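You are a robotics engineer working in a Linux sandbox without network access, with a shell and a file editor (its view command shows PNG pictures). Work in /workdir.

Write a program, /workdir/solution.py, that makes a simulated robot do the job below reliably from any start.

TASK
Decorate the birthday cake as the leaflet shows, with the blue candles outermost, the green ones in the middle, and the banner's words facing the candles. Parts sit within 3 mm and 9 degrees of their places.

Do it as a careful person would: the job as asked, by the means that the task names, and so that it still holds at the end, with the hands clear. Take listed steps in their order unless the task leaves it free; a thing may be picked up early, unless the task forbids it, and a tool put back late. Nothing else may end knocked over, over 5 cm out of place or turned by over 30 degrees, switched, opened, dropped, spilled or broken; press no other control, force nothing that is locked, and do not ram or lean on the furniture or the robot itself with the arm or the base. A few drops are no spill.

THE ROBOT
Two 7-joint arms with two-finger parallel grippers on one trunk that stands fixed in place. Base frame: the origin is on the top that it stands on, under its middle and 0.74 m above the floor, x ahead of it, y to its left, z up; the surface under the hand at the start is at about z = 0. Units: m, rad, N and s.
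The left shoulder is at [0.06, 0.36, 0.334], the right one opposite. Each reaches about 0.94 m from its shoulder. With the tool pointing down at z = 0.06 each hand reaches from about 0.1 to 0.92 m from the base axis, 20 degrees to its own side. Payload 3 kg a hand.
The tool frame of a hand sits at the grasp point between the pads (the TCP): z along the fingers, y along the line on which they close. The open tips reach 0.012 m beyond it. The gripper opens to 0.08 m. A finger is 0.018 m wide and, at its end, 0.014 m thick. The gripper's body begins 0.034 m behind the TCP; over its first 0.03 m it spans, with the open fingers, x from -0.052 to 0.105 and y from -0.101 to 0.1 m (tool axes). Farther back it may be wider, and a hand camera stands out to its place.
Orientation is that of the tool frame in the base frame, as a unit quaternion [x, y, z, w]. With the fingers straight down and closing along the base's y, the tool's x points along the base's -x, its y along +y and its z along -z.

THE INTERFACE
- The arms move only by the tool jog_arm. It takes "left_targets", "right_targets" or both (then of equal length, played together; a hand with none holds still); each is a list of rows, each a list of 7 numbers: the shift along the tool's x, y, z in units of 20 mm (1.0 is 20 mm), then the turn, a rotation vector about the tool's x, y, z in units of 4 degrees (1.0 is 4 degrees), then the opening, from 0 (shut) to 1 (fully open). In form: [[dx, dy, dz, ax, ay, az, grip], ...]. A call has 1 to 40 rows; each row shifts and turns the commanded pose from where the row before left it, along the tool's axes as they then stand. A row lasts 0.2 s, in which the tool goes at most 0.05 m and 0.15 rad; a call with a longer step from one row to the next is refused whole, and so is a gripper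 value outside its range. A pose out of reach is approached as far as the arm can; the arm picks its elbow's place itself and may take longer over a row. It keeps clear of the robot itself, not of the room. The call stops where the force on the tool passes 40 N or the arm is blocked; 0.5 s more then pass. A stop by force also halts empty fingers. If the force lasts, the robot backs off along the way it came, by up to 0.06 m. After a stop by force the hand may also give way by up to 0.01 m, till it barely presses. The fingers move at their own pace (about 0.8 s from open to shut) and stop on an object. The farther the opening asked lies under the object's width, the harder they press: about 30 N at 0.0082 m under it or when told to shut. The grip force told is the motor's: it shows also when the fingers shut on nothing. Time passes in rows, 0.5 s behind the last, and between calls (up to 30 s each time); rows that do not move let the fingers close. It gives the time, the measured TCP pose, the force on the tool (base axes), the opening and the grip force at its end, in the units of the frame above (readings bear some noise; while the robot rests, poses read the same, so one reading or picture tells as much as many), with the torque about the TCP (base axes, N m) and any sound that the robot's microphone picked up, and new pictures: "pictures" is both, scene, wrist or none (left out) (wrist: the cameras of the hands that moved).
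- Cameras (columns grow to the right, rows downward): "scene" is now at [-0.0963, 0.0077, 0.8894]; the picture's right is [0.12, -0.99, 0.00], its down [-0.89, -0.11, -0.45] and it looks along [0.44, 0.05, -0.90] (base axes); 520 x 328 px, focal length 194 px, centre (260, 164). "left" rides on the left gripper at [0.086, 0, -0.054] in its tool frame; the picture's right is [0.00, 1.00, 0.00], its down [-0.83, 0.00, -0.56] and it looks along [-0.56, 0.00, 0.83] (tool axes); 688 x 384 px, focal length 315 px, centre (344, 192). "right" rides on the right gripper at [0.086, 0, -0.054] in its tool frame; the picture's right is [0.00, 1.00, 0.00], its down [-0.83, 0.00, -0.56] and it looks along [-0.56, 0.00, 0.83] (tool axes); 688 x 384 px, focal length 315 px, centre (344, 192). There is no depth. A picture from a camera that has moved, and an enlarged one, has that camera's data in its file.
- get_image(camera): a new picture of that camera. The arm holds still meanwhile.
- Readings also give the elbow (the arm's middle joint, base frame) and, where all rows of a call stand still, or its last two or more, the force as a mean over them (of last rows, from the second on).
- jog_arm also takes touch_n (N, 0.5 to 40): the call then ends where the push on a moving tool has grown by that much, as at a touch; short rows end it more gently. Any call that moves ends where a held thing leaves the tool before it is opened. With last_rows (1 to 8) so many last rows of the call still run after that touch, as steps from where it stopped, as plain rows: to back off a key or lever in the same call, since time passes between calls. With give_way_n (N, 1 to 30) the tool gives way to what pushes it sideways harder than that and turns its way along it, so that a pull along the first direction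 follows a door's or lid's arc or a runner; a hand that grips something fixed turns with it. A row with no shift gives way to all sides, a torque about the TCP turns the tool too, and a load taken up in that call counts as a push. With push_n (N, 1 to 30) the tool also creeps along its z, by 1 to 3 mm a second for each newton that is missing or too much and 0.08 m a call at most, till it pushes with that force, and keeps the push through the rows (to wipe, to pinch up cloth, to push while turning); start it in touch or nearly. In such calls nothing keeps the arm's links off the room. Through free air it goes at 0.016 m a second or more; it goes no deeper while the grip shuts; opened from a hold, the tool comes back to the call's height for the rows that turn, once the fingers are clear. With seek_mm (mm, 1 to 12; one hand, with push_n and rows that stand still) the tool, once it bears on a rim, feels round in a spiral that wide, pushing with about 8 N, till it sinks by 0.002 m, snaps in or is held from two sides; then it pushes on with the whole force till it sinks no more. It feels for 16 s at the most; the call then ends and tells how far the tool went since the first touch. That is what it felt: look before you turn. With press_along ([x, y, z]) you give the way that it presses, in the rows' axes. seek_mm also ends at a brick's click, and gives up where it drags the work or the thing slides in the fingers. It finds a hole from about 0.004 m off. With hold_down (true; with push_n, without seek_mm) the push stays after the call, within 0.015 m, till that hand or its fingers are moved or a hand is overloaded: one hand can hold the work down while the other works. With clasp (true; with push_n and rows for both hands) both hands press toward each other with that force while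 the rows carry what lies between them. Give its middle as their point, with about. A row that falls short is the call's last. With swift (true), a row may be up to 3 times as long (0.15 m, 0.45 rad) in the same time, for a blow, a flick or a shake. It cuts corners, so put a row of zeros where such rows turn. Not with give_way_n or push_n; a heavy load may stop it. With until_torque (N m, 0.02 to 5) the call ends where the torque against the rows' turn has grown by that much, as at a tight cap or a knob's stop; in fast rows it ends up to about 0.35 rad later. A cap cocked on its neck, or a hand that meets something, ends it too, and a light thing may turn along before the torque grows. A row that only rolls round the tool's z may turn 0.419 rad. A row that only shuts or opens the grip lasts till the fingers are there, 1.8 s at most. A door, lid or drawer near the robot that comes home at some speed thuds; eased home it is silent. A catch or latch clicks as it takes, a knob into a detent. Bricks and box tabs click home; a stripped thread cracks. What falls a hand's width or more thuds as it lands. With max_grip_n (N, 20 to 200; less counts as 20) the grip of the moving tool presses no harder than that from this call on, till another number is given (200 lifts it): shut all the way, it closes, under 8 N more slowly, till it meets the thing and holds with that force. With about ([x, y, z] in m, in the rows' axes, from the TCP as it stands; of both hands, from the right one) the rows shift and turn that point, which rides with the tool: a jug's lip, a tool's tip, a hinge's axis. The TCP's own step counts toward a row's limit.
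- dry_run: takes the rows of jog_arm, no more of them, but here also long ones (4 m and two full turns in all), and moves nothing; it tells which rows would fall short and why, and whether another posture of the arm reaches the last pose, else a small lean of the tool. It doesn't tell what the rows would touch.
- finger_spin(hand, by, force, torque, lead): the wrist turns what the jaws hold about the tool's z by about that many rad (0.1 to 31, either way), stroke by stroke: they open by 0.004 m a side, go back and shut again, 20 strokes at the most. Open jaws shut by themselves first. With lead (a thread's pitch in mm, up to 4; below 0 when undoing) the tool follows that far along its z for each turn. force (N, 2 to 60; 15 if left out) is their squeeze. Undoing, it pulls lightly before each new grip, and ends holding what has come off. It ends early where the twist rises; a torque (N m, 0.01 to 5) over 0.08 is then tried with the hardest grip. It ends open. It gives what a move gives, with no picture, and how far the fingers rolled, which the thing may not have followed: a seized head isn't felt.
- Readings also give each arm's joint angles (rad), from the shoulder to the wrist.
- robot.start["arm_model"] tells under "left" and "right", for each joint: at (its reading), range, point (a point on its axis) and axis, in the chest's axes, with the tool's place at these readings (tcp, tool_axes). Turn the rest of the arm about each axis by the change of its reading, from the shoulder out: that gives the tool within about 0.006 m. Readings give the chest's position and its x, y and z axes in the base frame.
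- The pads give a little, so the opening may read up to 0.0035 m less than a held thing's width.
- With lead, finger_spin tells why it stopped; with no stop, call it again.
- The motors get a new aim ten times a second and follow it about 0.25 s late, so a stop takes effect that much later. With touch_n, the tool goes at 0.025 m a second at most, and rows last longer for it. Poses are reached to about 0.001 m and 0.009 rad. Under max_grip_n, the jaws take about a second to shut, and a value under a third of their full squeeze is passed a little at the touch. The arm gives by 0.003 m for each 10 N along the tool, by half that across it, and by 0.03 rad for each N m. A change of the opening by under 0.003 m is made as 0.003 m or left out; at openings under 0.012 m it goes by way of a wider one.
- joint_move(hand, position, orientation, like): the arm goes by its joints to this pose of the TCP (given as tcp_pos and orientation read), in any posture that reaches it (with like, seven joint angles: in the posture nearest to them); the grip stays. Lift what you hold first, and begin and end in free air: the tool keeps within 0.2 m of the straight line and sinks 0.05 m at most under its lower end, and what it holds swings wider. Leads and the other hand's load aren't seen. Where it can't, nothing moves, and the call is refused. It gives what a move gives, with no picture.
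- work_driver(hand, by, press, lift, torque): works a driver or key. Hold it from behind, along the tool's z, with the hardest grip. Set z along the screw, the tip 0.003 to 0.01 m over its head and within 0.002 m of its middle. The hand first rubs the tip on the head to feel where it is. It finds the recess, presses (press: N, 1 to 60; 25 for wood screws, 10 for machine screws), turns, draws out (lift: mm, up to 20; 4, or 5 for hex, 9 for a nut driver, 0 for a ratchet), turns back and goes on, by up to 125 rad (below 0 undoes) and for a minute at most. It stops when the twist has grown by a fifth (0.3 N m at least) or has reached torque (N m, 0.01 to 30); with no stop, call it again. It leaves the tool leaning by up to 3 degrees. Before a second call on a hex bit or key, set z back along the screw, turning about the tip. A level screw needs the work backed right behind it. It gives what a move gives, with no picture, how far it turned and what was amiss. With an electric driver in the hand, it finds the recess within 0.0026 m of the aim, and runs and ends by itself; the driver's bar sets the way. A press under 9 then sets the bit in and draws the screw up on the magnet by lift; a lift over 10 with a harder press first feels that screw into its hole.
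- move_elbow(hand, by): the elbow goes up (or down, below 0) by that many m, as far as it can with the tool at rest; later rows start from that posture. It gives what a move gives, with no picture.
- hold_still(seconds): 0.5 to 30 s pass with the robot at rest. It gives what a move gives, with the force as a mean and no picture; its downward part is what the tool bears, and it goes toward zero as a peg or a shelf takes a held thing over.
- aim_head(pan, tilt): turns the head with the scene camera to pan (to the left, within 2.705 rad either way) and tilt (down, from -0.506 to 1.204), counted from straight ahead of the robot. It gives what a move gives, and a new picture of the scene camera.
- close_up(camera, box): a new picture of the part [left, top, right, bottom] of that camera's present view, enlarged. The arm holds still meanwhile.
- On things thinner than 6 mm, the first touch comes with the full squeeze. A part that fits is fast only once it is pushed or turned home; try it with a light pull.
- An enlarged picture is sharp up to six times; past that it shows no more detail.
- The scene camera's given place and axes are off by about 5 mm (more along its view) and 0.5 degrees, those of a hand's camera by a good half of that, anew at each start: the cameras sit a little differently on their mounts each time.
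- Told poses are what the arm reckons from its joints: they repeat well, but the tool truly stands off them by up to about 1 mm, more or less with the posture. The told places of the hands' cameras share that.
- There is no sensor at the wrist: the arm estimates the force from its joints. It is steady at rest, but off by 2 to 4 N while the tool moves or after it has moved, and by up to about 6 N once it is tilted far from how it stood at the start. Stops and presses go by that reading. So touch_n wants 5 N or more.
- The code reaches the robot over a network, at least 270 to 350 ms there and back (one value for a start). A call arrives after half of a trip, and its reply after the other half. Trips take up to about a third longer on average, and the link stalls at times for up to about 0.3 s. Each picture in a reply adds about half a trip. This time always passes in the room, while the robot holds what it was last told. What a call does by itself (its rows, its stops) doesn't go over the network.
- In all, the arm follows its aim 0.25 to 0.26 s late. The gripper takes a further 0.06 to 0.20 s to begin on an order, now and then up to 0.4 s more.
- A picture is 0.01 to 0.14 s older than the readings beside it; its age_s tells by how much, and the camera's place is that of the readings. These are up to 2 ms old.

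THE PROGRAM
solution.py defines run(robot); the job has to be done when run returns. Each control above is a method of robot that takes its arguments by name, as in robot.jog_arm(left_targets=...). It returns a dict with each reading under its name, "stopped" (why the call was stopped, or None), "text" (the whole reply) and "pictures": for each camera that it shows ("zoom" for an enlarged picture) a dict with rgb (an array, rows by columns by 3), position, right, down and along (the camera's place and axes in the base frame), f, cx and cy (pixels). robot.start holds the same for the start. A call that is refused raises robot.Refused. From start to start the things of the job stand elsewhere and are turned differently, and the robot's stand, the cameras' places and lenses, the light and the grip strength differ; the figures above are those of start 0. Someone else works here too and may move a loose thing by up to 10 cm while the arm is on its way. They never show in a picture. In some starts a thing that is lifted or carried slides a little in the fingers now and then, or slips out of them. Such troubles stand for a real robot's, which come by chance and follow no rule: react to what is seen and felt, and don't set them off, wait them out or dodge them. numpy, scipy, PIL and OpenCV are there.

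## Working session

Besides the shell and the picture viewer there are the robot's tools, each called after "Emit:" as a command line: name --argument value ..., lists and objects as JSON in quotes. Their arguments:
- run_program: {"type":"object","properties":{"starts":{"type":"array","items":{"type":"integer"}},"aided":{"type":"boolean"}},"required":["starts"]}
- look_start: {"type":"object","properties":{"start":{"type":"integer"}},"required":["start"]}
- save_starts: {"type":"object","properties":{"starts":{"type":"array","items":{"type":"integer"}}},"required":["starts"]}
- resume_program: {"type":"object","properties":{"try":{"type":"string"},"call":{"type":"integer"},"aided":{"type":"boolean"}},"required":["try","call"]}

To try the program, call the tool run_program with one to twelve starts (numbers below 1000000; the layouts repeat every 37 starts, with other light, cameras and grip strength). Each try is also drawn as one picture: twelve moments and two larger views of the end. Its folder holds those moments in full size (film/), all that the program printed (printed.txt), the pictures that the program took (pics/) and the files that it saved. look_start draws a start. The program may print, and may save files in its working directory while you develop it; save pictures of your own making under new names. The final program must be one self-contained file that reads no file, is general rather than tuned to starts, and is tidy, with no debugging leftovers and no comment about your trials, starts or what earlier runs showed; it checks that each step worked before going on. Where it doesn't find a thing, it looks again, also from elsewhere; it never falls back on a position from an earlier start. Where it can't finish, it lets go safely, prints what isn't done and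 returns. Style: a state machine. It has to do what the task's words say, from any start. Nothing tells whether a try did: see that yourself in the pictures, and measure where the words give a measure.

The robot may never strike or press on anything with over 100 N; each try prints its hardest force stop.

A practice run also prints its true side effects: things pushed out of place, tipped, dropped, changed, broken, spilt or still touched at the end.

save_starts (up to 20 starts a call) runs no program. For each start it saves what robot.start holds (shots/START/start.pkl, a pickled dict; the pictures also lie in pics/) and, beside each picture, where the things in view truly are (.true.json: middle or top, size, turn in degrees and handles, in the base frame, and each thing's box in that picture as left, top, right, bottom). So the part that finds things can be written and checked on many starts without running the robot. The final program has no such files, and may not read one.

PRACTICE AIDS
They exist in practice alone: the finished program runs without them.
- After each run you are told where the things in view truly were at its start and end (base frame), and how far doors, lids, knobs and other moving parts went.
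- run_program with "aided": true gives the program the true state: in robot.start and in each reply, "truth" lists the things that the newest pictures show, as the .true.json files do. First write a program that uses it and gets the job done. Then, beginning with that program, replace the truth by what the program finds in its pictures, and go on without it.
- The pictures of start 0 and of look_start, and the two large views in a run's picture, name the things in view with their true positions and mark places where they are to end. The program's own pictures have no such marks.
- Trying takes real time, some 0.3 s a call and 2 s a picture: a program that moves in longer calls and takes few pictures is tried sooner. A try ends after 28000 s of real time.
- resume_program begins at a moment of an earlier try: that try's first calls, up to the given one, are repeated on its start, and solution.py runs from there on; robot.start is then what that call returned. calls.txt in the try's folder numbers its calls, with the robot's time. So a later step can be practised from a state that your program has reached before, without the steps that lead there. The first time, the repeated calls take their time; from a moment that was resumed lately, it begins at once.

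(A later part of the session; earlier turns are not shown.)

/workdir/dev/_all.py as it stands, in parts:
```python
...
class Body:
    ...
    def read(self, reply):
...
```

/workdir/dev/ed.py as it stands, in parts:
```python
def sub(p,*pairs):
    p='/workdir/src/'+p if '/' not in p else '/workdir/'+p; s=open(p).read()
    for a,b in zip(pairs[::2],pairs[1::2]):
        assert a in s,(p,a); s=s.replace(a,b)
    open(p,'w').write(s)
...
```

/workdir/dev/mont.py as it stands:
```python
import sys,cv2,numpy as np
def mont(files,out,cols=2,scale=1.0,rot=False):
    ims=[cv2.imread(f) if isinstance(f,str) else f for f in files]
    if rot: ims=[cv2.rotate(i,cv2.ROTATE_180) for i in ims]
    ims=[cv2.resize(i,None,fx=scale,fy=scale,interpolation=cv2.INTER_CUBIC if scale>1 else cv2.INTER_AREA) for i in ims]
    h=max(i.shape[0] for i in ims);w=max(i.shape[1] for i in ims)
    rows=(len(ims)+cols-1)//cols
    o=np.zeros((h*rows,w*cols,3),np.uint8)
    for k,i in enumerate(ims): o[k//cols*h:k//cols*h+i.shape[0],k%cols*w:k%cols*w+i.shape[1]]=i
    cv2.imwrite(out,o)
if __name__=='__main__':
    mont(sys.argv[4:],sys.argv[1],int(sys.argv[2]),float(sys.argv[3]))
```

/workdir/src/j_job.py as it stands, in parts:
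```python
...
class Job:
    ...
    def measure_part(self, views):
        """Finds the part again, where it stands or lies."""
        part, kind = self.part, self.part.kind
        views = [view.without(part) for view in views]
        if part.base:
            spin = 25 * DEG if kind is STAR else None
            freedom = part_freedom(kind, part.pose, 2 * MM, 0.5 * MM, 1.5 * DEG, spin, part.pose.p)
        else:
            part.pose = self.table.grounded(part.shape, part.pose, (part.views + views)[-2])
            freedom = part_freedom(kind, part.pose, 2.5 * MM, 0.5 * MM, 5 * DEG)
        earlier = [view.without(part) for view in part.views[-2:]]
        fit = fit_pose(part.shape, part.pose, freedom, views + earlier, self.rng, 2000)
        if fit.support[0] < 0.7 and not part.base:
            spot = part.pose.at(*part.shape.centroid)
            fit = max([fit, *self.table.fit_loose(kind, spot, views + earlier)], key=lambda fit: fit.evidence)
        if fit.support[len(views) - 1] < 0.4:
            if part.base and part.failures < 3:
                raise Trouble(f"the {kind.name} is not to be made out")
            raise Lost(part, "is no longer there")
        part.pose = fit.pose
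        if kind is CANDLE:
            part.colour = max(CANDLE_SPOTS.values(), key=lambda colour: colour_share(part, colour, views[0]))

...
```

```bash
cd /workdir; cat src/c_space.py src/d_body.py
```

```text
# ---------------------------------------------------------------- free space

# Balls round the links: link, centre in the link's frame, radius.
ARM_BALLS = np.array([
    (0, 0, -.08, 0, .065), (0, 0, -.03, 0, .065), (0, 0, 0, -.12, .065), (0, 0, 0, -.18, .065),
    (1, 0, 0, .03, .065), (1, 0, 0, .08, .065), (1, 0, -.12, 0, .065), (1, 0, -.17, 0, .065),
    (2, 0, 0, -.06, .06), (2, 0, 0, -.1, .065), (2, .08, .06, 0, .06), (2, .08, .02, 0, .06),
    (3, 0, 0, .02, .06), (3, 0, 0, .06, .06), (3, -.08, .095, 0, .065), (3, -.08, .06, 0, .06),
    (4, 0, 0, -.22, .065), (4, 0, .05, -.18, .055), (4, 0, .08, -.13, .04), (4, 0, .09, -.08, .04),
    (4, 0, .035, 0, .06), (4, 0, .08, 0, .06),
    (5, 0, 0, 0, .058), (5, .085, .035, 0, .055), (5, .085, -.01, 0, .055), (5, .04, .01, 0, .055)])
SHOULDER_ROOM = 0.222, 0.18  # that an arm's links and its hand leave round the other shoulder
# Boxes round the hand without its fingers: lower and upper corner in the tool's frame.
HAND_BOXES = MM * np.array([
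    ((-22, -103, -58), (22, 103, -31)), ((-33, -105, -112), (33, 105, -58)),
    ((-55, -19, -84), (-28, 19, -43)), ((67, -16, -86), (108, 16, -47)),
    ((25, -8, -99), (72, 8, -64)), ((-48, -48, -170), (48, 48, -108)),
    ((-26, -103, -152), (26, 103, -110))])


def hand_boxes(opening):
    g = opening / 2 / MM
    finger = MM * np.array([((-9, g, -6), (9, g + 14.5, 8)), ((-6, g, 8), (6, g + 14.5, 12)),
                            ((-10.5, g + 5, -34), (10.5, g + 26, -9))])
    twin = finger.copy()
    twin[:, :, 1] = -finger[:, ::-1, 1]
    return np.concatenate([finger, twin, HAND_BOXES])


def box_distance(points, low, high):
    beyond = np.maximum(low - points, points - high)
    x, y, z = beyond[..., 0], beyond[..., 1], beyond[..., 2]
    outside = np.sqrt(np.maximum(x, 0) ** 2 + np.maximum(y, 0) ** 2 + np.maximum(z, 0) ** 2)
    return outside + np.minimum(np.maximum(np.maximum(x, y), z), 0)


def hand_distance(points, opening):
    """From points in the tool's frame to the hand."""
    return np.min([box_distance(points, *box) for box in hand_boxes(opening)], axis=0)


def box_edges(boxes, step):
    """Points along the edges of boxes."""
    points = []
    for low, high in boxes:
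        counts = np.ceil((high - low) / step).astype(int) + 1
        lattice = np.stack(grid(*map(np.linspace, low, high, counts)), -1)
        points.append(lattice[(np.isclose(lattice, low) | np.isclose(lattice, high)).sum(1) >= 2])
    return np.concatenate(points)


HAND_EDGES = box_edges(HAND_BOXES, 0.035)


@cache
def hand_points(opening):
    fingers = hand_boxes(opening)[:6]
    return np.concatenate([box_edges(fingers[[0, 3]], 0.01), box_edges(fingers[[1, 2, 4, 5]], 0.015), HAND_EDGES])


def arm_balls(hand, q):
    links = link_poses(hand, q)
    index = ARM_BALLS[:, 0].astype(int)
    return links.p[..., index, :] + (links.R[..., index, :, :] @ ARM_BALLS[:, 1:4, None])[..., 0]


def with_radius(points, radius):
    return np.column_stack([points, np.broadcast_to(radius, len(points))])


def moved_balls(pose, balls):
    return with_radius(pose.to_world(balls[:, :3]), balls[:, 3])


NO_BALLS = np.zeros((0, 4))


@dataclass
class Space:
    """What one arm has to keep clear of."""
    low: np.ndarray  # the free room's corners
    high: np.ndarray
    drums: list = field(default_factory=list)  # x, y, radius and top of upright cylinders
    boxes: list = field(default_factory=list)  # pose, lower and upper corner
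    balls: np.ndarray = field(default_factory=NO_BALLS.copy)
    refused: list = field(default_factory=list)  # hands with postures that the robot would not go to

    def with_arm(self, hand, q, opening, load=NO_BALLS):
        tool = tool_pose(hand, q)
        balls = [self.balls, with_radius(arm_balls(hand, q), ARM_BALLS[:, 4] + 0.01),
                 with_radius(tool.to_world(hand_points(opening)), 0), moved_balls(tool, load)]
        boxes = self.boxes + [(tool, *box) for box in hand_boxes(opening)]
        return replace(self, boxes=boxes, balls=np.concatenate(balls))

    def solid_distance(self, points):
        distance = np.minimum(points - self.low, self.high - points).min(-1)
        for x, y, radius, top in self.drums:
            side = np.hypot(points[..., 0] - x, points[..., 1] - y) - radius
            over = points[..., 2] - top
            outside = np.hypot(np.maximum(side, 0), np.maximum(over, 0))
            distance = np.minimum(distance, outside + np.minimum(np.maximum(side, over), 0))
        for pose, low, high in self.boxes:
            near = norm(points - pose.at(*(low + high) / 2)) < norm(high - low) / 2 + 0.11
            local = (points[near] - pose.p) @ pose.R
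            distance[near] = np.minimum(distance[near], box_distance(local, low, high))
        return distance

    def distance(self, points):
        distance = self.solid_distance(points)
        if len(self.balls):
            centres = self.balls[:, :3]
            square = dot(points, points)[..., None] - 2 * points @ centres.T + dot(centres, centres)
            to_balls = np.sqrt(np.maximum(square, 0)) - self.balls[:, 3]
            distance = np.minimum(distance, to_balls.min(-1))
        return distance

    def hand_clearance(self, tools, opening, load=NO_BALLS):
        """For an array of tool poses; clearances above 4 cm are not told apart."""
        clearance = np.minimum(self.solid_distance(tools.to_world(hand_points(opening))).min(-1), 0.04)
        balls = self.balls[box_distance(self.balls[:, :3], tools.p.min(0), tools.p.max(0)) < 0.25 + self.balls[:, 3]]
        local = tools.to_local(balls[:, :3])
        radius = np.broadcast_to(balls[:, 3], local.shape[:-1])
        near = norm(local + 0.07 * UP) < 0.18 + radius
        to_balls = np.ones(near.shape)
        to_balls[near] = hand_distance(local[near], opening) - radius[near]
        clearance = np.minimum(clearance, to_balls.min(-1, initial=1))
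        if len(load):
            carried = self.distance(tools.to_world(load[:, :3])) - load[:, 3]
            clearance = np.minimum(clearance, carried.min(-1))
        return clearance

    def arm_clearance(self, hand, q, opening):
        """For an array of postures: the links against the room, and the arm against itself and the other shoulder."""
        balls, radius, tool = arm_balls(hand, q), ARM_BALLS[:, 4], tool_pose(hand, q)
        shoulder = SHOULDER[OTHER[hand]][None]
        wrist = norm(balls[:, :8, None] - balls[:, None, 20:]) - radius[:8, None] - radius[20:]
        gaps = [self.distance(balls[:, 6:]) - radius[6:] - 0.005, wrist.min(-1),
                hand_distance(tool.to_local(balls[:, :20]), opening) - radius[:20],
                norm(balls - shoulder) - radius - SHOULDER_ROOM[0],
                hand_distance(tool.to_local(shoulder), opening) - SHOULDER_ROOM[1]]
        gaps += [0.2 * np.abs(q - bad)[:, :6].max(-1, keepdims=True) - 0.04 for arm, bad in self.refused if arm == hand]
        return np.concatenate(gaps, -1).min(-1)

    def clearance(self, hand, q, opening, load=NO_BALLS):
        return np.minimum(self.hand_clearance(tool_pose(hand, q), opening, load),
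                          self.arm_clearance(hand, q, opening))


# ---------------------------------------------------------------- planning

TWISTS = DEG * np.arange(-100, 101, 20)
JOINT_ROOM = 0.07
TRAVEL_CLEARANCE = 0.02


@dataclass
class Posture:
    """One candidate of a search, with the joint angles at each of its stations."""
    index: int
    q: np.ndarray
    cost: float


def strain_of(hand, q):
    """How awkward postures are."""
    return 12 * np.maximum(0.3 - joint_room(q), 0) ** 2 + 0.5 * elbow_swivel(hand, q) ** 2 + 0.1 * q[..., 4] ** 2


def least_strain(hand, tools):
    """For each tool pose the strain of the arm's easiest posture; infinite when out of reach."""
    q = np.array([joints_for(hand, tools, twist) for twist in TWISTS[1::2]])
    return np.where(joint_room(q) > JOINT_ROOM, strain_of(hand, q), np.inf).min(0)


def sweep_clearance(space, stations, opening):
    """The hand's least clearance at the stations and halfway between them."""
    halves = [Pose((a.p + b.p) / 2, a.R) for a, b in zip(stations, stations[1:])]
    return np.min([space.hand_clearance(tools, opening) for tools in [*stations, *halves]], axis=0)


def postures(space, hand, stations, opening, cost=0.0, near=None, groups=None, least=0.5 * MM, most=8):
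    """The cheapest candidates, one of each group, that the arm can take through all stations with one twist.

    Each station is an array of tool poses, with one entry for each candidate.
    """
    count = len(stations[0].p)
    groups = np.arange(count) if groups is None else groups
    index, twist = grid(np.nonzero(np.isfinite(np.broadcast_to(cost, count)))[0], TWISTS)
    q = np.zeros((len(index), 0, 7))
    for station in stations:
        q = np.concatenate([q, joints_for(hand, station[index], twist)[:, None]], 1)
        keep = (joint_room(q[:, -1]) > JOINT_ROOM) & (np.abs(q[:, -1, 3:] - q[:, 0, 3:]).max(-1) < 1.3)
        index, twist, q = index[keep], twist[keep], q[keep]
    cost = np.broadcast_to(cost, count)[index] + strain_of(hand, q).max(-1)
    if near is not None:
        cost = cost + 0.15 * np.abs(q[:, 0] - near).max(-1)
    clearance = np.full(count, np.inf)
    to_beat = np.full(groups.max() + 1, np.inf)
    found, waiting = {}, np.argsort(cost)
    while len(waiting):
        batch, waiting = waiting[:150], waiting[150:]
        fresh = np.unique(index[batch][np.isinf(clearance[index[batch]])])
        if len(fresh):
            clearance[fresh] = sweep_clearance(space, [station[fresh] for station in stations], opening)
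        batch = batch[clearance[index[batch]] > least]
        if len(batch):
            gaps = space.arm_clearance(hand, q[batch].reshape(-1, 7), opening).reshape(len(batch), -1).min(-1)
            for i, gap in zip(batch, gaps):
                total = cost[i] + crowding(clearance[index[i]]) + max(1 - gap / 0.04, 0) ** 2
                if gap > max(least, 0.005) and total < to_beat[groups[index[i]]]:
                    to_beat[groups[index[i]]] = total
                    found[groups[index[i]]] = Posture(index[i], q[i], total)
        limit = np.minimum(to_beat, np.sort(to_beat)[:most].max())[groups[index[waiting]]]
        known = clearance[index[waiting]]
        waiting = waiting[(known > least) & (cost[waiting] + crowding(known) < limit)]
    return sorted(found.values(), key=lambda posture: posture.cost)[:most]


def crowding(clearance):
    return 0.5 * np.maximum(1 - clearance / 0.015, 0) ** 2 + 1.5 * np.maximum(1 - clearance / 0.003, 0)


def find_route(space, hand, start, goal, opening, load, rng):
    """Postures that lead from start to goal in straight joint moves, or None."""
    ends = np.array([start, goal])
    end_tools = tool_pose(hand, ends)
    end_gaps = space.clearance(hand, ends, opening, load)

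    def is_clear(q):
        tools = tool_pose(hand, q)
        away = np.array([norm(tools.p - p) for p in end_tools.p])
        need = np.minimum((end_gaps[:, None] - MM + 0.1 * away).min(0), TRAVEL_CLEARANCE)
        return space.clearance(hand, q, opening, load) >= need

    def is_open(a, b):
        q = np.linspace(a, b, 3 + int(np.abs((b - a) * [2, 2, 2, 2, 1, 1, 0.5]).max() / 0.05))
        path = tool_pose(hand, q).p
        chord = np.linspace(path[0], path[-1], len(path))
        if norm(path - chord).max() > 0.16 or path[:, 2].min() < chord[:, 2].min() - 0.035:
            return False
        return is_clear(q[::5]).all() and is_clear(q).all()

    if is_open(start, goal):
        return [goal]
    count = 90
    share = np.clip(rng.uniform(-0.3, 1.3, count), 0, 1)
    between = start + share[:, None] * (goal - start)
    spread = np.linspace(0.02, 0.2, count)[:, None]
    lifted = tool_pose(hand, between).shifted(spread * (rng.normal(size=(count, 3)) * 0.6 + UP))
    vias = joints_for(hand, lifted, twist_of(hand, between) * rng.uniform(0.3, 1.2, count))
    shaken = between + rng.normal(size=(count, 7)) * spread * 2.5
    vias = np.concatenate([vias, shaken])
    vias = vias[joint_room(vias) > JOINT_ROOM]
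    vias = vias[is_clear(vias)] if len(vias) else vias
    vias = sorted(vias, key=lambda q: norm(q - start) + norm(q - goal))
    from_start, to_goal = [], []
    for via in vias[:70]:
        first, second = is_open(start, via), is_open(via, goal)
        if first and second:
            return [via, goal]
        if first or second:
            (from_start if first else to_goal).append(via)
    pairs = [(a, b) for a in from_start for b in to_goal]
    pairs.sort(key=lambda pair: norm(pair[0] - start) + norm(pair[1] - pair[0]) + norm(goal - pair[1]))
    for a, b in pairs[:60]:
        if is_open(a, b):
            return [a, b, goal]
        middle = (a + b) / 2
        if is_open(a, middle) and is_open(middle, b):
            return [a, middle, b, goal]
    return None


# ---------------------------------------------------------------- cameras and motion

CAMERA_MOUNT = Pose((0.086, 0, -0.054), np.array([[0, -0.8267, -0.5627], [1, 0, 0], [0, -0.5627, 0.8267]]))
PICTURE_SIZE = np.array([688, 384])
FOCAL_LENGTH = 315
EDGE_BINS = 12
# Colours as the logarithms of red over green and of green over blue.
COLOURS = {"grey": (0, 0), "cream": (0.06, 0.15), "wood": (0.19, 0.35), "brown": (0.53, 0.6),
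           "pink": (0.55, -0.14), "red": (1.25, -0.3), "yellow": (0.25, 0.9), "teal": (-0.45, 0.04),
           "blue": (-0.4, -0.27), "green": (-0.35, 0.6)}


class View:
    """A picture with the camera that took it, and what stood in its way."""

    def __init__(self, pose, f, centre, rgb=None):
        self.pose, self.f, self.centre, self.rgb = pose, f, np.asarray(centre, float), rgb
        self.size = PICTURE_SIZE if rgb is None else np.array(rgb.shape[1::-1])
        self.doubt = 0.8 * MM  # how far the picture may lie off
        self.in_way = []  # the robot's own parts that may hide things
        self.screens = []  # things that may hide others
        self.cast = 0.0  # the colour that grey takes on

    def without(self, *things):
        """The same view, for finding these things themselves."""
        view = copy(self)
        view.screens = [screen for screen in self.screens if screen not in things]
        return view

    def project(self, points):
        local = (points - self.pose.p) @ self.pose.R
        return self.centre + self.f * local[..., :2] / np.maximum(local[..., 2:], 1e-3)

    def rays(self, pixels):
        flat = (np.asarray(pixels, float) - self.centre) / self.f
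        return unit(np.concatenate([flat, np.ones_like(flat[..., :1])], -1) @ self.pose.R.T)

    def on_level(self, pixels, height):
        """Where the rays through pixels meet a level plane."""
        rays = self.rays(pixels)
        return self.pose.p + rays * ((height - self.pose.p[2]) / np.minimum(rays[..., 2], -1e-3))[..., None]

    def scale_at(self, point):
        """Pixels to the metre."""
        return self.f / max((point - self.pose.p) @ self.pose.z, 0.02)

    def contains(self, pixels, border=0):
        return ((pixels >= border) & (pixels <= self.size - 1 - border)).all(-1)

    def shows(self, points, margin=0.8 * MM):
        seen = self.contains(self.project(points), 2)
        seen[seen] = in_sight(self.in_way + self.screens, points[seen], self.pose.p, margin)
        return seen

    def sample(self, image, pixels):
        if not len(pixels):
            return np.zeros(0)
        flat = np.asarray(pixels, np.float32).reshape(len(pixels), -1, 2)
        values = cv2.remap(image, flat, None, cv2.INTER_LINEAR, borderMode=cv2.BORDER_REPLICATE)
        return values.reshape(pixels.shape[:-1] + image.shape[2:])

    @cached_property
    def logs(self):
        return np.log(cv2.GaussianBlur(self.rgb.astype(np.float32), (0, 0), 0.7 + self.f / 2000) + 6)

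    @property
    def chroma(self):
        return self.logs[..., :2] - self.logs[..., 1:]

    @cached_property
    def colour_numbers(self):
        chroma = self.chroma - self.cast
        return np.uint8(np.argmin([norm(chroma - np.float32(colour)) for colour in COLOURS.values()], axis=0))

    def mask(self, colour):
        """Where the picture shows a colour. White is grey that is brighter than what lies round it."""
        if colour == "light":
            return self.logs[..., 1]
        if colour != "white":
            return np.float32(self.colour_numbers == list(COLOURS).index(colour))
        reach = 2 * int(9 * self.f / FOCAL_LENGTH) + 1
        above = cv2.morphologyEx(self.logs[..., 2], cv2.MORPH_TOPHAT, np.ones((reach, reach)))
        ground = cv2.blur(cv2.morphologyEx(self.logs[..., 2], cv2.MORPH_CLOSE, np.ones((5, 5))), (3 * reach, 3 * reach))
        return self.mask("grey") * (above > 0.3) * (self.logs[..., 2] > ground + 0.1)

    @cached_property
    def tensor(self):
        """The squared colour gradient (xx, xy, yy), in units of the picture's grain."""
        r, g, b = np.moveaxis(np.sqrt(self.rgb.astype(np.float32) + 10), -1, 0)
        tensor = 0
        for channel in (r + g + b, r - g, r + g - 2 * b):
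            smooth = cv2.GaussianBlur(channel, (0, 0), 1.3)
            gx, gy = cv2.Sobel(smooth, -1, 1, 0), cv2.Sobel(smooth, -1, 0, 1)
            grain = max(1.48 * np.median(np.abs([gx[::3, ::3], gy[::3, ::3]])), 0.02)
            tensor = tensor + np.stack([gx * gx, gx * gy, gy * gy], -1) / np.float32(grain ** 2)
        return tensor

    @cached_property
    def edge_distance(self):
        """For each bin of directions, the distance in pixels to the nearest edge that runs that way."""
        xx, xy, yy = np.moveaxis(self.tensor, -1, 0)
        angle = np.arctan2(2 * xy, xx - yy) / 2
        strength = 10 * np.sqrt((xx + yy + np.hypot(xx - yy, 2 * xy)) / 2)
        edges = cv2.Canny(np.int16(strength * np.cos(angle)), np.int16(strength * np.sin(angle)),
                          38, 65, L2gradient=True) > 0
        edges &= strength > 1.2 * cv2.GaussianBlur(strength, (0, 0), 3) + 15
        apart = np.abs(wrap(2 * angle[edges] - circle(EDGE_BINS)[:, None])) / 2
        clear = np.ones((EDGE_BINS,) + edges.shape, np.uint8)
        clear[:, edges] = apart > 15 * DEG
        return np.array([np.minimum(cv2.distanceTransform(c, cv2.DIST_L2, 3), 255) for c in clear], np.uint8)


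def in_sight(screens, points, eye, margin):
    """Which of the straight lines from the eye to the points pass all screens."""
    seen = np.ones(len(points), bool)
    for screen in screens:
        seen[seen] = ~screen.hides(points[seen], eye, margin)
    return seen


def as_list(values):
    return [float(v) for v in values]


class Body:
    """The robot's controls, and what is known of its state."""

    def __init__(self, robot):
        self.robot = robot
        self.tool, self.q, self.opening, self.force = {}, {}, {}, {}
        self.read(robot.start)
        self.aim = dict(self.tool)  # the commanded poses
        self.grip = dict(self.opening)  # the commanded openings
        self.mount_error = {hand: Pose() for hand in HANDS}
        self.cast = {hand: 0.0 for hand in HANDS}
        self.refused = []

    def read(self, reply):
        for hand in HANDS:
            if hand + "_tcp_pos" in reply:
                axes = Rotation.from_quat(reply[hand + "_orientation"]).as_matrix()
                self.tool[hand] = Pose(reply[hand + "_tcp_pos"], axes)
                self.q[hand] = np.array(reply[hand + "_joint angles"])
                self.opening[hand] = round(reply[hand + "_opening"], 4)
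                self.force[hand] = np.array(reply[hand + "_contact_force"])

    def jog(self, hand, *targets, speed=0.2, opening=None, **options):
        """Moves along straight lines through the targets. Returns why it stopped early, or None."""
        if opening is not None:
            self.grip[hand] = opening
        grip = float(np.clip(self.grip[hand] / FULL_OPENING, 0, 1))
        poses = [self.aim[hand]]
        for target in targets or poses[:1]:
            distance, angle = poses[-1].gap_to(target)
            count = int(max(distance / min(0.2 * speed, 0.048), angle / 0.12)) + 1
            line = poses[-1].toward(target, np.arange(1, count + 1) / count)
            poses += [line[i] for i in range(count)]
        steps = [a.inverse() @ b for a, b in zip(poses, poses[1:])]
        rows = [as_list([*s.p / 0.02, *rotation_vector(s.R) / (4 * DEG), grip]) for s in steps]
        for first in range(0, len(rows), 40):
            reply = self.robot.jog_arm(**{hand + "_targets": rows[first:first + 40]}, **options)
            self.read(reply)
            self.aim[hand] = poses[min(first + 40, len(rows))]
            if reply["stopped"]:
                self.aim[hand] = self.tool[hand]
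                return reply["stopped"]
        return None

    def joint_move(self, hand, q, splits=3):
        """Goes straight to a posture; a move that is refused as a whole is made in pieces."""
        target = tool_pose(hand, q)
        try:
            reply = self.robot.joint_move(hand=hand, position=as_list(target.p), like=as_list(q),
                                          orientation=as_list(Rotation.from_matrix(target.R).as_quat()))
        except self.robot.Refused as refusal:
            if not splits:
                self.refused.append((hand, q))
                raise Trouble(f"the {hand} arm refused a move: {refusal}") from refusal
            for piece in ((self.q[hand] + q) / 2, q):
                self.joint_move(hand, piece, splits - 1)
            return
        self.read(reply)
        self.aim[hand] = self.tool[hand] if reply["stopped"] else target
        if reply["stopped"]:
            raise Trouble(f"the {hand} arm was stopped on its way: {reply['stopped']}")

    def view_from(self, hand, picture):
        """The picture's own axes are fresher than the last reading; its place is taken from that reading."""
        axes = np.stack([picture["right"], picture["down"], picture["along"]], -1)
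        self.tool[hand] = Pose(self.tool[hand].p, Rotation.from_matrix(axes).as_matrix() @ CAMERA_MOUNT.R.T)
        centre = np.array([picture["cx"], picture["cy"]]) - 0.5
        view = View(self.camera(hand), picture["f"], centre, picture["rgb"])
        view.cast = self.cast[hand]
        return view

    def camera(self, hand):
        return self.tool[hand] @ CAMERA_MOUNT @ self.mount_error[hand]

    def picture(self, hand, box=None):
        if box is None:
            return self.view_from(hand, self.robot.get_image(camera=hand)["pictures"][hand])
        reply = self.robot.close_up(camera=hand, box=[int(round(v)) for v in box])
        return self.view_from(hand, reply["pictures"]["zoom"])

    def close_up(self, hand, points, margin):
        """An enlarged picture of the hand's camera that takes in the points and a margin round them."""
        view, size = View(self.camera(hand), FOCAL_LENGTH, PICTURE_SIZE / 2), PICTURE_SIZE
        points = np.atleast_2d(points)
        pixels = view.project(points)
        low, high = pixels.min(0), pixels.max(0)
        share = ((high - low + 2 * margin * view.scale_at(points.mean(0))) / size).max()
        half = np.clip(share, 1 / 6, 1) * size / 2
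        middle = np.clip((low + high) / 2, half, size - half)
        return self.picture(hand, [*(middle - half), *(middle + half)])


def view_poses(target, eyes, rng, spread=0.7):
    """Tool poses that put the hand's camera at the eyes, with the target somewhere in its clear field."""
    count = len(eyes)
    ray = unit(np.stack([rng.uniform(-0.9, 0.9, count) * spread, rng.uniform(-0.6, 0.3, count) * spread,
                         np.ones(count)], -1))
    sight = unit(target - eyes)
    axes = turn(sight, rng.uniform(-np.pi, np.pi, count)) @ swing(ray, sight)
    return Pose(eyes, axes) @ CAMERA_MOUNT.inverse()
```

```bash
cd /workdir; cat src/g_table.py; cat dev/hooks.py dev/ed.py dev/lib.py dev/tr.sh
```

```text
# ---------------------------------------------------------------- what is known of the table

MAST = (-0.1, 0.0, 0.11, 1.0)
ARM_BASES = [Thing(ARM_BASE_SHAPE, Pose(shoulder * (1, 1, 0))) for shoulder in SHOULDER.values()]


@dataclass(eq=False)
class Part(Thing):
    kind: Kind
    colour: str
    base: Thing = None  # the stand or the cake that it stands in
    views: list = field(default_factory=list)  # of it, as it lies loose
    failures: int = 0


@dataclass(eq=False)
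class Seat:
    """A place on the cake, in a hole or on other seats' parts."""
    kind: Kind
    step: int
    spot: tuple
    colour: str
    on: tuple = ()
    part: Part = None
    failures: int = 0

    def __str__(self):
        return f"the {self.colour} {self.kind.name} at {self.spot} mm"


def leaflet_seats():
    roses = [Seat(ROSE, 1, spot, ROSE.colour) for spot in ROSE_SPOTS]
    posts = [Seat(POST, 2, spot, POST.colour) for spot in POST_SPOTS]
    banner = Seat(BANNER, 3, (0, POST_SPOTS[0][1]), BANNER.colour, tuple(posts))
    stars = [Seat(STAR, 4, post.spot, STAR.colour, (post,)) for post in posts]
    holders = [Seat(HOLDER, 5, spot, HOLDER.colour) for spot in CANDLE_SPOTS]
    candles = [Seat(CANDLE, 6, holder.spot, CANDLE_SPOTS[holder.spot], (holder,)) for holder in holders]
    return [*roses, *posts, banner, *stars, *holders, *candles]


def places(xs, ys, step, yaws=(0.0,)):
    return np.stack(grid(np.arange(*xs, step), np.arange(*ys, step), np.asarray(yaws)), -1)


def flat_freedom(thing, shift, spin):
    return Freedom(thing.pose.p, [shift * EX, shift * EY, 0.5 * MM * UP], [spin * UP])


def part_freedom(kind, pose, shift, rise, tilt, spin=None, pivot=None):
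    """Shifts over the table and upward, tilts of the axis and, unless the part is round, turns about it."""
    turns = [tilt * pose.x, tilt * pose.y] + ([] if kind.is_round else [(spin or tilt) * pose.z])
    pivot = pose.at(*kind.shape.centroid) if pivot is None else pivot
    return Freedom(pivot, [shift * EX, shift * EY, rise * UP], turns)


def mouths_of(marks):
    return np.array([mark.pose.at(0, 0, mark.shape.corners[:, 2].max(initial=0)) for mark in marks])


def colour_share(thing, colour, view):
    """How much of a thing's visible body shows the colour."""
    inside = [solid.middle + share * (solid.corners - solid.middle) for share in (0.15, 0.3, 0.45, 0.6, 0.75)
              for solid in thing.shape.solids if solid.hull.volume > 200 * MM ** 3]
    points = thing.pose.to_world(np.concatenate(inside))
    pixels = view.project(points[view.without(thing).shows(points)])
    return view.sample(view.mask("grey" if colour == "white" else colour), pixels).mean() if len(pixels) else 0.0


def wall_distance(views, outward, distances, line):
    """At which of the distances the dark table meets a light wall along the line, and how clearly."""
    lines, total, count = distances[:, None, None] * outward + line, 0, 10
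    for view in views:
        seen = view.contains(view.project(lines), 4)
        wall, table = (view.sample(view.mask("light"), view.project(lines + by * outward)) for by in (0.008, -0.008))
        total, count = total + (np.clip((wall - table) / 0.25, -1, 1) * seen).sum(1), count + seen.sum(1)
    return distances[np.argmax(total / count)], np.max(total / count)


def clusters(points, area, least_area):
    """The middles of the thickest heaps of points, each of which stands for an area."""
    while len(points):
        some = points[::len(points) // 300 + 1]
        near = norm(some[:, None] - points) < 0.014
        heap = points[near[near.sum(1).argmax()]]
        if len(heap) * area < least_area:
            return
        yield heap.mean(0)
        points = points[norm(points - heap.mean(0)) > 0.022]


class Table:
    def __init__(self, rng):
        self.rng = rng
        self.cake = self.stand = None
        self.boards, self.leaflets, self.clutter, self.parts = [], [], [], []
        self.seats = leaflet_seats()
        self.back_wall, self.right_wall = 0.69, -0.52

    @property
    def blocks(self):
        return [thing for thing in (self.stand, *self.boards, *self.clutter) if thing]

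    def space(self, without=()):
        space = Space(np.array([-0.5, self.right_wall, 0]), np.array([self.back_wall, 1.3, 1.4]), [MAST])
        for base in ARM_BASES:
            space.drums.append((*base.pose.p[:2], 0.08, 0.2))
            space.boxes.append((base.pose, np.array([-0.16, -0.098, 0]), np.array([0.025, 0.098, 0.025])))
        if not (self.cake and self.stand and self.leaflets):
            space.boxes += [(Pose(), np.array([x, -2, 0]), np.array([1, 2, top])) for x, top in ((0.4, 0.28), (0.1, 0.2))]
            return space
        space.drums += [(*self.cake.pose.p[:2], 0.101, CAKE_TOP), (*self.cake.pose.p[:2], 0.127, 0.006),
                        (*self.cake.pose.p[:2], 0.109, 0.017)]
        space.boxes += [(thing.pose, thing.shape.corners.min(0), thing.shape.corners.max(0)) for thing in self.blocks]
        for leaflet in self.leaflets:
            slope = leaflet.pose @ Pose(-0.096 * EX, turn(EY, 36 * DEG))
            space.boxes.append((slope, np.array([-0.008, -0.217, -0.006]), np.array([0.25, 0.217, 0.335])))
        space.balls = np.concatenate([moved_balls(self.cake.pose, BEADS), moved_balls(self.stand.pose, PEGS)] + [
            moved_balls(part.pose, part.shape.balls) for part in self.parts if part not in without])
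        return space

    def screens(self, without=()):
        things = [self.cake, *self.blocks, *self.leaflets, *ARM_BASES, *self.parts]
        beads = [Balls(moved_balls(self.cake.pose, BEADS))] if self.cake else []
        return [thing for thing in things if thing and thing not in without] + beads

    def ground(self, points):
        """The height of what a part would lie on."""
        height = np.where(norm(points[..., :2] - self.cake.pose.p[:2]) < 0.098, CAKE_TOP, 0.0)
        for board in (self.stand, *self.boards):
            size = board.shape.corners.max(0)
            height = np.where((np.abs(board.pose.to_local(points)[..., :2]) < size[:2]).all(-1), size[2], height)
        return height

    def on_table(self, points):
        return box_distance(points, np.array([0.03, self.right_wall, -1]), np.array([self.back_wall, 1.0, 1])) < 0

    def shift(self, thing, pose):
        """Notes a new pose of the cake or the stand; what stands in it goes along."""
        motion = pose @ thing.pose.inverse()
        for moved in [thing] + [part for part in self.parts if part.base is thing]:
            moved.pose = motion @ moved.pose

    def marks(self, seat):
        """What the seat's part goes into or onto."""
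        return [under.part for under in seat.on] or [
            Thing(Shape(hole(seat.kind)), self.cake.pose @ Pose((*MM * np.array(seat.spot), CAKE_TOP)))]

    def seat_pose(self, seat, marks):
        mouths = mouths_of(marks)
        axis = unit(np.mean([mark.pose.z for mark in marks], axis=0) + 0.3 * UP)
        along = mouths[1] - mouths[0] if len(marks) > 1 else self.cake.pose.x
        across = unit(np.cross(axis, along * (1, 1, 0)))
        axes = np.stack([np.cross(across, axis), across, axis], -1)
        return Pose(mouths.mean(0) - (seat.kind.mouth + seat.kind.sink) * axis, axes)

    def spare_parts(self, kind, colour):
        seated = [seat.part for seat in self.seats]
        return [part for part in self.parts if (part.kind, part.colour) == (kind, colour) and part not in seated]

    def missing(self):
        """The kinds and colours of which fewer parts are known than the cake needs."""
        wanted = [(seat.kind, seat.colour) for seat in self.seats if not seat.part]
        return [sort for sort in dict.fromkeys(wanted) if len(self.spare_parts(*sort)) < wanted.count(sort)]

    # ------------------------------------------------------------ the large things

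    def has_moved(self, thing, view):
        """Whether the view shows the cake or a board at another place, which is then noted roughly."""
        pattern = RING_PATTERN if thing is self.cake else BOARD_PATTERN
        yaws = [0] if thing is self.cake else DEG * np.arange(-40, 41, 10)
        here = np.array([*thing.pose.p[:2], thing.pose.yaw])
        around = here + places((-0.112, 0.113), (-0.112, 0.113), 0.007, yaws)
        (pose, score), = pattern.matches([view], around, self.rng)
        (close, stay), = pattern.matches([view], here[None], self.rng, spread=(0.002, 0.002, 0.01))
        moved = score > stay + 0.12 and norm(pose.p - close.p) > 0.006
        if moved:
            self.shift(thing, Pose(pose.p, thing.pose.R) if thing is self.cake else pose)
        return moved

    def find_cake(self, views):
        (pose, score), = RING_PATTERN.matches(views, places((0.12, 0.65), (-0.7, 0.7), 0.007), self.rng,
                                              spread=(0.004, 0.004, 0))
        return pose.p if score > 0.4 else None

    def fit_cake(self, centre, views):
        """Finds how the cake is turned, from its open holes and from the parts that stand in the others."""
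        solids = []
        for seat in self.seats:
            if seat.part:
                pose = self.cake.pose.inverse() @ seat.part.pose
                solids += [Solid(pose.to_world(s.corners) / MM, 0.5) for s in seat.part.shape.solids]
            elif not seat.on:
                solids.append(Solid(hole(seat.kind, seat.spot).corners / MM + CAKE_TOP / MM * UP, 0.3))
        freedom = Freedom(centre, [2.5 * MM * EX, 2.5 * MM * EY], [5 * DEG * UP])
        seeds = [(Pose(centre, turn(UP, yaw)), freedom) for yaw in circle(30)]
        fit = best_fits(Shape(*solids), seeds, views, self.rng, 4)[0]
        if fit.quality < 0.5:
            return False
        if self.cake:
            self.shift(self.cake, fit.pose)
        self.cake = self.cake or Thing(CAKE_SHAPE, fit.pose)
        return True

    def find_boards(self, views):
        """Tells the wooden boards apart: the stand has the banner on it, a bare one is low, others may be high."""
        found = BOARD_PATTERN.matches(views, places((0.12, 0.65), (-0.8, 1.05), 0.016, DEG * np.arange(0, 90, 10)),
                                      self.rng, 3)
        turned = [pose @ Pose(R=turn(UP, circle(4))) for pose, score in found if score > 0.35]
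        if not turned:
            return
        poses = join(turned)
        if self.stand:
            distance, angle = poses.gap_to(self.stand.pose)
            if distance.min() < 0.13:
                self.shift(self.stand, poses[np.argmin(distance + 0.01 * angle)])
        elif (banners := BANNER_PATTERN.scores(poses, views)).max() > 0.06:
            self.stand = Thing(STAND_SHAPE, poses[banners.argmax()])
            self.parts += [Part(kind.shape, self.stand.pose @ Pose(MM * np.array(at)), kind, kind.colour, self.stand)
                           for kind, at in STOCK]
        if self.stand:
            self.refit_board(self.stand, views)
            self.boards = [self.other_board(poses, views) for poses in turned
                           if norm(poses.p[0] - self.stand.pose.p) > 0.12]

    def other_board(self, poses, views):
        top = poses[0].to_world(places((-0.07, 0.071), (-0.07, 0.071), 0.005) + 0.03 * UP)
        wood = [view.sample(view.mask("wood"), view.project(top[view.shows(top)])) for view in views]
        if np.concatenate(wood).mean() < 0.93:
            return Thing(RACK_SHAPE, poses[0])
        seeds = [(poses[i], flat_freedom(Thing(BOARD_SHAPE, poses[i]), 3 * MM, 2 * DEG)) for i in (0, 1)]
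        return Thing(BOARD_SHAPE, best_fits(BOARD_SHAPE, seeds, views, self.rng)[0].pose)

    def refit_board(self, board, views):
        views = [view.without(board) for view in views]
        fit = fit_pose(board.shape, board.pose, flat_freedom(board, 3 * MM, 1.5 * DEG), views, self.rng)
        if fit.quality > 0.45 and sum(fit.seen) > 150:
            self.shift(board, Pose(fit.pose.p * (1, 1, 0), fit.pose.R))

    def find_leaflets(self, views):
        found = LEAFLET_PATTERN.matches(views, places((0.5, 0.75), (-0.5, 1.25), 0.008, DEG * np.arange(-12, 13, 3)),
                                        self.rng, 2, (0.005, 0.005, 0.02), apart=0.43)
        self.leaflets = [Thing(LEAFLET_SHAPE, pose) for pose, score in found if score > 0.25]

    def find_walls(self, views):
        back, score = wall_distance(views, EX, np.arange(0.6, 0.86, 0.002), np.arange(-0.5, 1, 0.01)[:, None] * EY)
        if score > 0.22:
            self.back_wall = back - 0.012
        right, score = wall_distance(views, -EY, np.arange(0.45, 1.1, 0.002), np.arange(0.05, 0.65, 0.01)[:, None] * EX)
        self.right_wall = 0.012 - right if score > 0.5 else min(self.stand.pose.p[1] - 0.25, self.right_wall)

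    def find_clutter(self, views):
        """Flat things of other kits, known by their brown colour."""
        self.clutter = []
        for view in views:
            pixels = np.argwhere(cv2.morphologyEx(view.mask("brown"), cv2.MORPH_OPEN, np.ones((2, 2))))[:, ::-1]
            points = view.on_level(pixels, 0.01)
            points = points[self.on_table(points) & in_sight(view.in_way + self.screens(), points, view.pose.p, 0.006)]
            cells = np.zeros((200, 400), np.uint8)
            cells[tuple((points[:, :2] / 0.005 + (0, 200)).astype(int).clip(0, (199, 399)).T)] = 1
            count, labels = cv2.connectedComponents(cv2.dilate(cells, np.ones((5, 5))))
            for label in range(1, count):
                spots = (np.argwhere(cells & (labels == label)) + (0.5, -199.5)) * 0.005
                (x, y), size, yaw = cv2.minAreaRect(np.float32(spots))
                if len(spots) > 40:
                    half = np.array(size) / 2 / MM + 6
                    self.clutter.append(Thing(Shape(block((*-half, 0), (*half, 35))), flat_pose(x, y, yaw * DEG)))

    def read_candle_colours(self, view):
        """Shares out the colours that are still needed among the candles in the stand."""
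        candles = [part for part in self.parts if part.kind is CANDLE and part.base is self.stand]
        colours = [seat.colour for seat in self.seats if seat.kind is CANDLE]
        shares = [{colour: colour_share(part, colour, view) for colour in set(colours)} for part in candles]
        best = max(permutations(colours, len(candles)), key=lambda order: sum(map(dict.get, shares, order)))
        for part, colour in zip(candles, best):
            part.colour = colour

    # ------------------------------------------------------------ loose parts

    def stray_spots(self, view, colour):
        """Where the view shows the colour on the table with no known thing to account for it."""
        step = int(view.f / FOCAL_LENGTH + 0.3)
        pixels = step * np.argwhere(view.mask(colour)[::step, ::step])[:, ::-1]
        screens = view.in_way + self.screens()
        for level in (0.0, *{board.shape.corners[:, 2].max() for board in (self.stand, *self.boards)}, CAKE_TOP):
            points = view.on_level(pixels, level + 0.005)
            points = points[(self.ground(points) == level) & self.on_table(points)]
            points = points[in_sight(screens, points, view.pose.p, 0.004)]
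            if len(points) and level < 0.1:
                area = (step / view.scale_at(points.mean(0))) ** 2
                yield from clusters(points, area, 60 * MM * MM)

    def grounded(self, shape, pose, view):
        """The pose, moved along the line of sight till the shape rests on what is under it."""
        centre = pose.at(*shape.centroid)
        height = centre[2] - pose.to_world(shape.corners)[:, 2].min() + self.ground(centre[None])[0]
        return pose.shifted(view.on_level(view.project(centre), height) - centre)

    def fit_loose(self, kind, spot, views):
        """Tries all ways in which a part can lie at a spot that the first view showed."""
        level, seeds = self.ground(spot[None])[0], []
        for rest in kind.rests:
            height = level - ((kind.shape.corners - kind.shape.centroid) @ rest.T)[:, 2].min()
            centre = views[0].on_level(views[0].project(spot), height)
            for axes in turn(UP, circle(12)) @ rest:
                pose = Pose(centre - axes @ kind.shape.centroid, axes)
                freedom = part_freedom(kind, pose, 0.15 * kind.shape.radius, 0.8 * MM, 9 * DEG)
                seeds.append((pose, freedom))
        return best_fits(kind.shape, seeds, views, self.rng, 8)


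class Search:
    """The places on the table that no picture has shown yet, when parts are thought to lie round a middle."""

    def __init__(self, table, middle):
        self.middle, self.looks = middle * (1, 1, 0), 0
        spots = places((0.04, table.back_wall), (table.right_wall, 0.85), 0.015) + 0.008 * UP
        spots[:, 2] += table.ground(spots)
        self.spots = spots[table.space(table.parts).distance(spots) > 0.004]

    def note(self, view):
        self.spots = self.spots[~view.shows(self.spots, 0.003)]

    def next_points(self):
        """Takes out the likeliest patch of places; None when no likely ones are left."""
        weights = np.exp(-(norm(self.spots - self.middle) / 0.25) ** 2)
        if weights.sum() < 1:
            return None
        near = norm(self.spots[:, None] - self.spots) < 0.07
        patch = near[np.argmax(near @ weights)]
        points, self.spots = self.spots[patch], self.spots[~patch]
        self.looks += 1
        return points[::len(points) // 10 + 1]


# ======================= DEV HOOKS
import pickle,time,os,sys,traceback,io
np.set_printoptions(suppress=True,linewidth=170,precision=1)
LOG=open('log.txt','w',buffering=1); _print=print; T0=time.time()
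LAST=['']
def print(*a):
    LOG.write(' '.join(map(str,a))+'\n')
    if not str(a[0]).startswith('!!'): LAST[0]=str(a[0])
class Spy:
    def __init__(s,robot): s.r=robot; s.start=robot.start; s.Refused=robot.Refused; s.truth=robot.start.get('truth',[]); s.calls=DEV.get('call',0); s.time=0; s.pics=0
    def __getattr__(s,name):
        f=getattr(s.r,name)
        def call(**k):
            try: r=f(**k)
            except s.Refused as e:
                print('    REFUSED',name,e,np.round(k.get('like',[]),3).tolist(),'from',{h:q.round(3).tolist() for h,q in JOB[0].crew.q.items()}); raise
            s.calls+=1; s.truth=r.get('truth',s.truth); s.time=r.get('time',s.time); s.pics+=len(r.get('pictures') or {})
            for t in r.get('truth',[]):
                if t['name'] in ('birthday cake','cake','candle stand','rose stand') or 'cake' in t['name'] or 'stand' in t['name']:
                    c=np.array(t['centre']); o=s.__dict__.setdefault('big',{}).setdefault(t['name'],(c,t['yaw']))
                    if norm(c-o[0])>.0015: print(f"    MOVED [{s.calls}] {t['name']} {o[0]/MM} {o[1]} -> {c/MM} {t['yaw']}"); s.big[t['name']]=(c,t['yaw'])
            if name=='jog_arm':
                h='left' if 'left_targets' in k else 'right'; rows=np.array(k[h+'_targets'])
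                print(f"    [{s.calls}] jog {h} n={len(rows)} d={rows[:,:3].sum(0)*20} g={rows[-1,6]*80:.1f} open={r[h+'_opening']*1e3:.1f} F={np.array(r[h+'_contact_force'])}",r['stopped'] or '')
            elif name=='joint_move':
                h=k['hand']; print(f"    [{s.calls}] move {h} {np.array(k['position'])*1e3} dq={np.abs(np.array(r[h+'_joint angles'])-k['like']).max():.2f} open={r[h+'_opening']*1e3:.1f}",r['stopped'] or '')
            snd=[l for l in r.get('text','').split('\n') if 'sound' in l.lower() or 'heard' in l.lower()]
            if snd and 'none' not in snd[0].lower(): print('    SOUND',snd)
            return r
        return call
JOB=[0]; NFIT=[0]; QUIET=[0]
def _overlay(shape,fit,views,tag):
    ims=[]
    for v,sh in zip(views,fit.shifts):
        im=np.clip(v.rgb[:,:,::-1]*(130/max(v.rgb.mean(),60)),0,255).astype(np.uint8).copy()
        o=shape.outline(fit.pose,v)
        for u,w in v.project(fit.pose.to_world(o.points))+sh: cv2.circle(im,(int(u*8),int(w*8)),9,(0,255,0),-1,cv2.LINE_AA,3)
        ims.append(cv2.resize(im,(688,384)))
    NFIT[0]+=1; os.makedirs('fits',exist_ok=True)
    im=np.hstack(ims[:3]); cv2.putText(im,f'{NFIT[0]} {tag} {np.round(fit.support,2).tolist()}',(4,18),0,.6,(0,255,255),2)
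    cv2.imwrite(f'fits/{NFIT[0]:03d}.jpg',im,[1,70])
    return NFIT[0]
def _name(shape): return next((k.name for k in (ROSE,HOLDER,POST,CANDLE,STAR,BANNER) if k.shape is shape),'board' if shape in (STAND_SHAPE,BOARD_SHAPE) else 'pads' if shape is OPEN_PADS else 'hole')
def _report(shape,pose,fit,views,tag):
    n=_overlay(shape,fit,views,tag)
    d=(fit.pose.at(*shape.middle)-pose.at(*shape.middle))/MM
    print(f"  fit#{n} {tag} {_name(shape)} q={fit.quality:.2f} sup={np.round(fit.support,2).tolist()} seen={np.round(fit.seen).astype(int).tolist()} strain={fit.strain:.1f} d={d} rot={fit.pose.gap_to(pose)[1]/DEG:.1f} at={fit.pose.at(*shape.middle)/MM} tilt={angle_between(fit.pose.z,UP)/DEG:.1f}")
_fit=fit_pose
def fit_pose(shape,pose,freedom,views,rng,count=1200):
    fit=_fit(shape,pose,freedom,views,rng,count)
    if not QUIET[0]: _report(shape,pose,fit,views,sys._getframe(1).f_code.co_name)
    return fit
_best=best_fits
def best_fits(shape,*a,**k):
    QUIET[0]+=1; fits=_best(shape,*a,**k); QUIET[0]-=1
    _report(shape,fits[0].pose,fits[0],a[1],sys._getframe(1).f_code.co_name)
    print('      alt',[(round(f.evidence),round(angle_between(f.pose.z,UP)/DEG)) for f in fits[:8]])
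    return fits
class _P(pickle.Pickler):
    def persistent_id(s,o): return s.names.get(id(o))
def _consts(): return {k:v for k,v in globals().items() if isinstance(v,(Kind,Shape)) and k.isupper()}
def _save(job,path):
    with open(path,'wb') as f:
        p=_P(f); p.names={id(v):k for k,v in _consts().items()}; p.names[id(job.crew.robot)]='robot'
        p.names.update({id(v):'class '+k for k,v in globals().items() if isinstance(v,type) and v.__module__==__name__})
        p.dump(job)
def _load(path,robot):
    u=type('U',(pickle.Unpickler,),dict(persistent_load=lambda s,k: robot if k=='robot' else globals()[k.split()[-1]]))(open(path,'rb'))
    return u.load()
View.__getstate__=lambda s:{k:v for k,v in s.__dict__.items() if k not in('tensor','edge_distance','logs','colour_numbers')}
def run(robot):
    robot=Spy(robot); troubles=[]
    if DEV.get('state'):
        job=_load(DEV['state'],robot); job.crew.read(robot.start); state=getattr(job,DEV.get('enter','choose'))
    else: job=Job(robot); state=job.prepare
    JOB[0]=job
    if 'setup' in DEV: DEV['setup'](job)
    try:
        while state:
            name=state.__name__; t=time.process_time()
            if name in DEV.get('save',('choose',)):
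                os.makedirs('states',exist_ok=True); _save(job,f'states/{robot.calls:04d}_{name}.pkl')
            print(f"== {name} call={robot.calls} t={robot.time:.0f} real={time.time()-T0:.0f} cpu={time.process_time():.0f} pics={robot.pics} seat={job.seat}")
            if name=='approach' or name=='align':
                r=job.reach; print(f"  reach {r.hand} w={r.hold.width/MM:.0f} lean={angle_between(r.hold.tool.z,-UP)/DEG:.0f} cost={r.cost:.1f} at={r.tool.p/MM} z={r.tool.z.round(2).tolist()}")
            if name in DEV.get('before',{}): DEV['before'][name](job)
            state=job.step(state)
            if state==job.recover or name=='start_over':
                print('!! TROUBLE'); troubles.append(f'{robot.calls}:{LAST[0]}')
                if len(troubles)>=DEV.get('troubles',99): break
            if name=='check' and job.seat.part:
                c=job.seat.part.middle; near=[t for t in robot.truth if norm(np.array(t['centre'])-c)<.02]
                print('  truth',[(t['name'],(np.array(t['centre'])/MM).round().tolist(),t['tilt'],t['yaw']) for t in near],'mine',c/MM)
            if sum(s.part is not None for s in job.table.seats)>=DEV.get('parts',99): break
    except Exception:
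        print(traceback.format_exc()); _print(traceback.format_exc()[-700:])
    _print('done',sum(s.part is not None for s in job.table.seats),f't={robot.time:.0f} real={time.time()-T0:.0f} cpu={time.process_time():.0f}',troubles)
def sub(p,*pairs):
    p='/workdir/src/'+p if '/' not in p else '/workdir/'+p; s=open(p).read()
    for a,b in zip(pairs[::2],pairs[1::2]):
        assert a in s,(p,a); s=s.replace(a,b)
    open(p,'w').write(s)
def between(p,a,b,new):
    p='/workdir/src/'+p if '/' not in p else '/workdir/'+p; s=open(p).read()
    i=s.index(a); j=s.index(b,i) if b else len(s); open(p,'w').write(s[:i]+new+s[j:])
import glob,os
_src=''.join(open(f).read() for f in sorted(glob.glob('/workdir/src/*.py')))
open('/workdir/dev/_all.py','w').write(_src)
exec(compile(_src,'/workdir/dev/_all.py','exec'))
import pickle,json,time
np.set_printoptions(suppress=True,linewidth=170,precision=4)
import sys; sys.path.insert(0,'/workdir/dev')
from mont import mont
def recs(run,tag=None):
    out=[]
    for f in sorted(glob.glob(run+'/rec*.pkl')):
        d=pickle.load(open(f,'rb')); d['file']=f
        if tag is None or d['tag']==tag or (tag.endswith('*') and d['tag'].startswith(tag[:-1])): out.append(d)
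    return out
def rview(d,err=None):
    p=d['picture']; return View(told_pose(p)@(err or Pose()),p['f'],np.array([p['cx'],p['cy']])-.5,p['rgb'])
def bgr(rgb,g=1.0): return np.clip(rgb[:,:,::-1]*g,0,255).astype(np.uint8).copy()
def pview(run,name):
    d=pickle.load(open(f'{run}/{name}.pkl','rb')); p=list(d['pictures'].values())[0]
    return View(told_pose(p),p['f'],np.array([p['cx'],p['cy']])-.5,p['rgb']),{t['name']:t for t in d['truth']}
def draw(im,view,shape,pose,shift=0,col=(0,255,0)):
    o=shape.outline(pose,view)
    for u,v in view.project(pose.to_world(o.points))+shift: cv2.circle(im,(int(u*8),int(v*8)),8,col,-1,cv2.LINE_AA,3)
    return im
def edge_image(view):
    return view.edge_distance.min(0)==0
def told_pose(picture):
    axes = np.stack([picture["right"], picture["down"], picture["along"]], -1)
    return Pose(picture["position"], Rotation.from_matrix(axes).as_matrix())


def survey(s):
    out=pickle.load(open(f'/workdir/runs/007_start{s}/survey.pkl','rb')); T={}
    for d in out:
        d['view']=View(Pose(d['p'],d['R']),d['f'],d['c'],d['rgb']); d['tviews']=[View(Pose(d['p'],d['R']),*t) for t in d['tiles']]
        for t in d['truth']: T[(t['name'],tuple(t['centre']))]=t
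    return out,list(T.values())
SURVEYED=[0, 3, 4, 6, 8, 9, 11, 13, 16, 17, 18, 19]
#!/bin/bash
# tr.sh run [before] [which]: context before troubles
awk -v B=${2:-8} -v W="${3:-}" '{ if ($0 !~ /^      alt/) {buf[++n]=$0} } /!! TROUBLE/{k++; if (W=="" || index(","W",", ","k",")) {for(i=n-B;i<n;i++) if(i>last) print substr(buf[i],1,'${4:-190}'); print "-----"}; last=n}' /workdir/runs/$1/log.txt
```

```bash
cd /workdir; cat > /tmp/e.py <<'E'
exec(open('/workdir/dev/ed.py').read())
sub('j_job.py',"(part.views + views)[-2])","(part.views + views)[-2:][0])")
E
python /tmp/e.py; export OMP_NUM_THREADS=1; (timeout 550 python dev/dry.py 0 > /tmp/d0.txt 2>&1 &  timeout 550 python dev/dry.py 1 > /tmp/d1.txt 2>&1; wait); tail -n 40 /tmp/d0.txt /tmp/d1.txt
```

```text
==> /tmp/d0.txt <==
seed 0 lay 0 yaw -91 done 10 cpu 163 passes 4 moves 68 {'choose': 83, 'plan': 31, 'approach': 9, 'hand_over': 12, 'align': 23}
    T 1 8:plan:no hand gets at the candle holder
    T 10 10:plan:no hand gets at the candle holder
    T 4 11:plan:no hand gets at the candle holder
    N 2 poor view measure_held hand_over rose  [92.  3.]
    N 1 poor view register align banner  [  5. 170.]
    N 2 jog clearance approach star  -1.4
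    N 2 poor view measure_held hand_over candle holder  [79.  5.]

==> /tmp/d1.txt <==
seed 1 lay 1 yaw 92 done 10 cpu 138 passes 6 moves 78 {'choose': 68, 'plan': 22, 'hand_over': 20, 'align': 18}
    T 10 2:plan:no hand gets at the rose
    T 1 8:plan:no hand gets at the candle holder
    T 4 11:plan:no hand gets at the candle holder
    N 1 poor view register align banner  [  2. 218.]
    N 2 jog clearance approach star  -1.4
```

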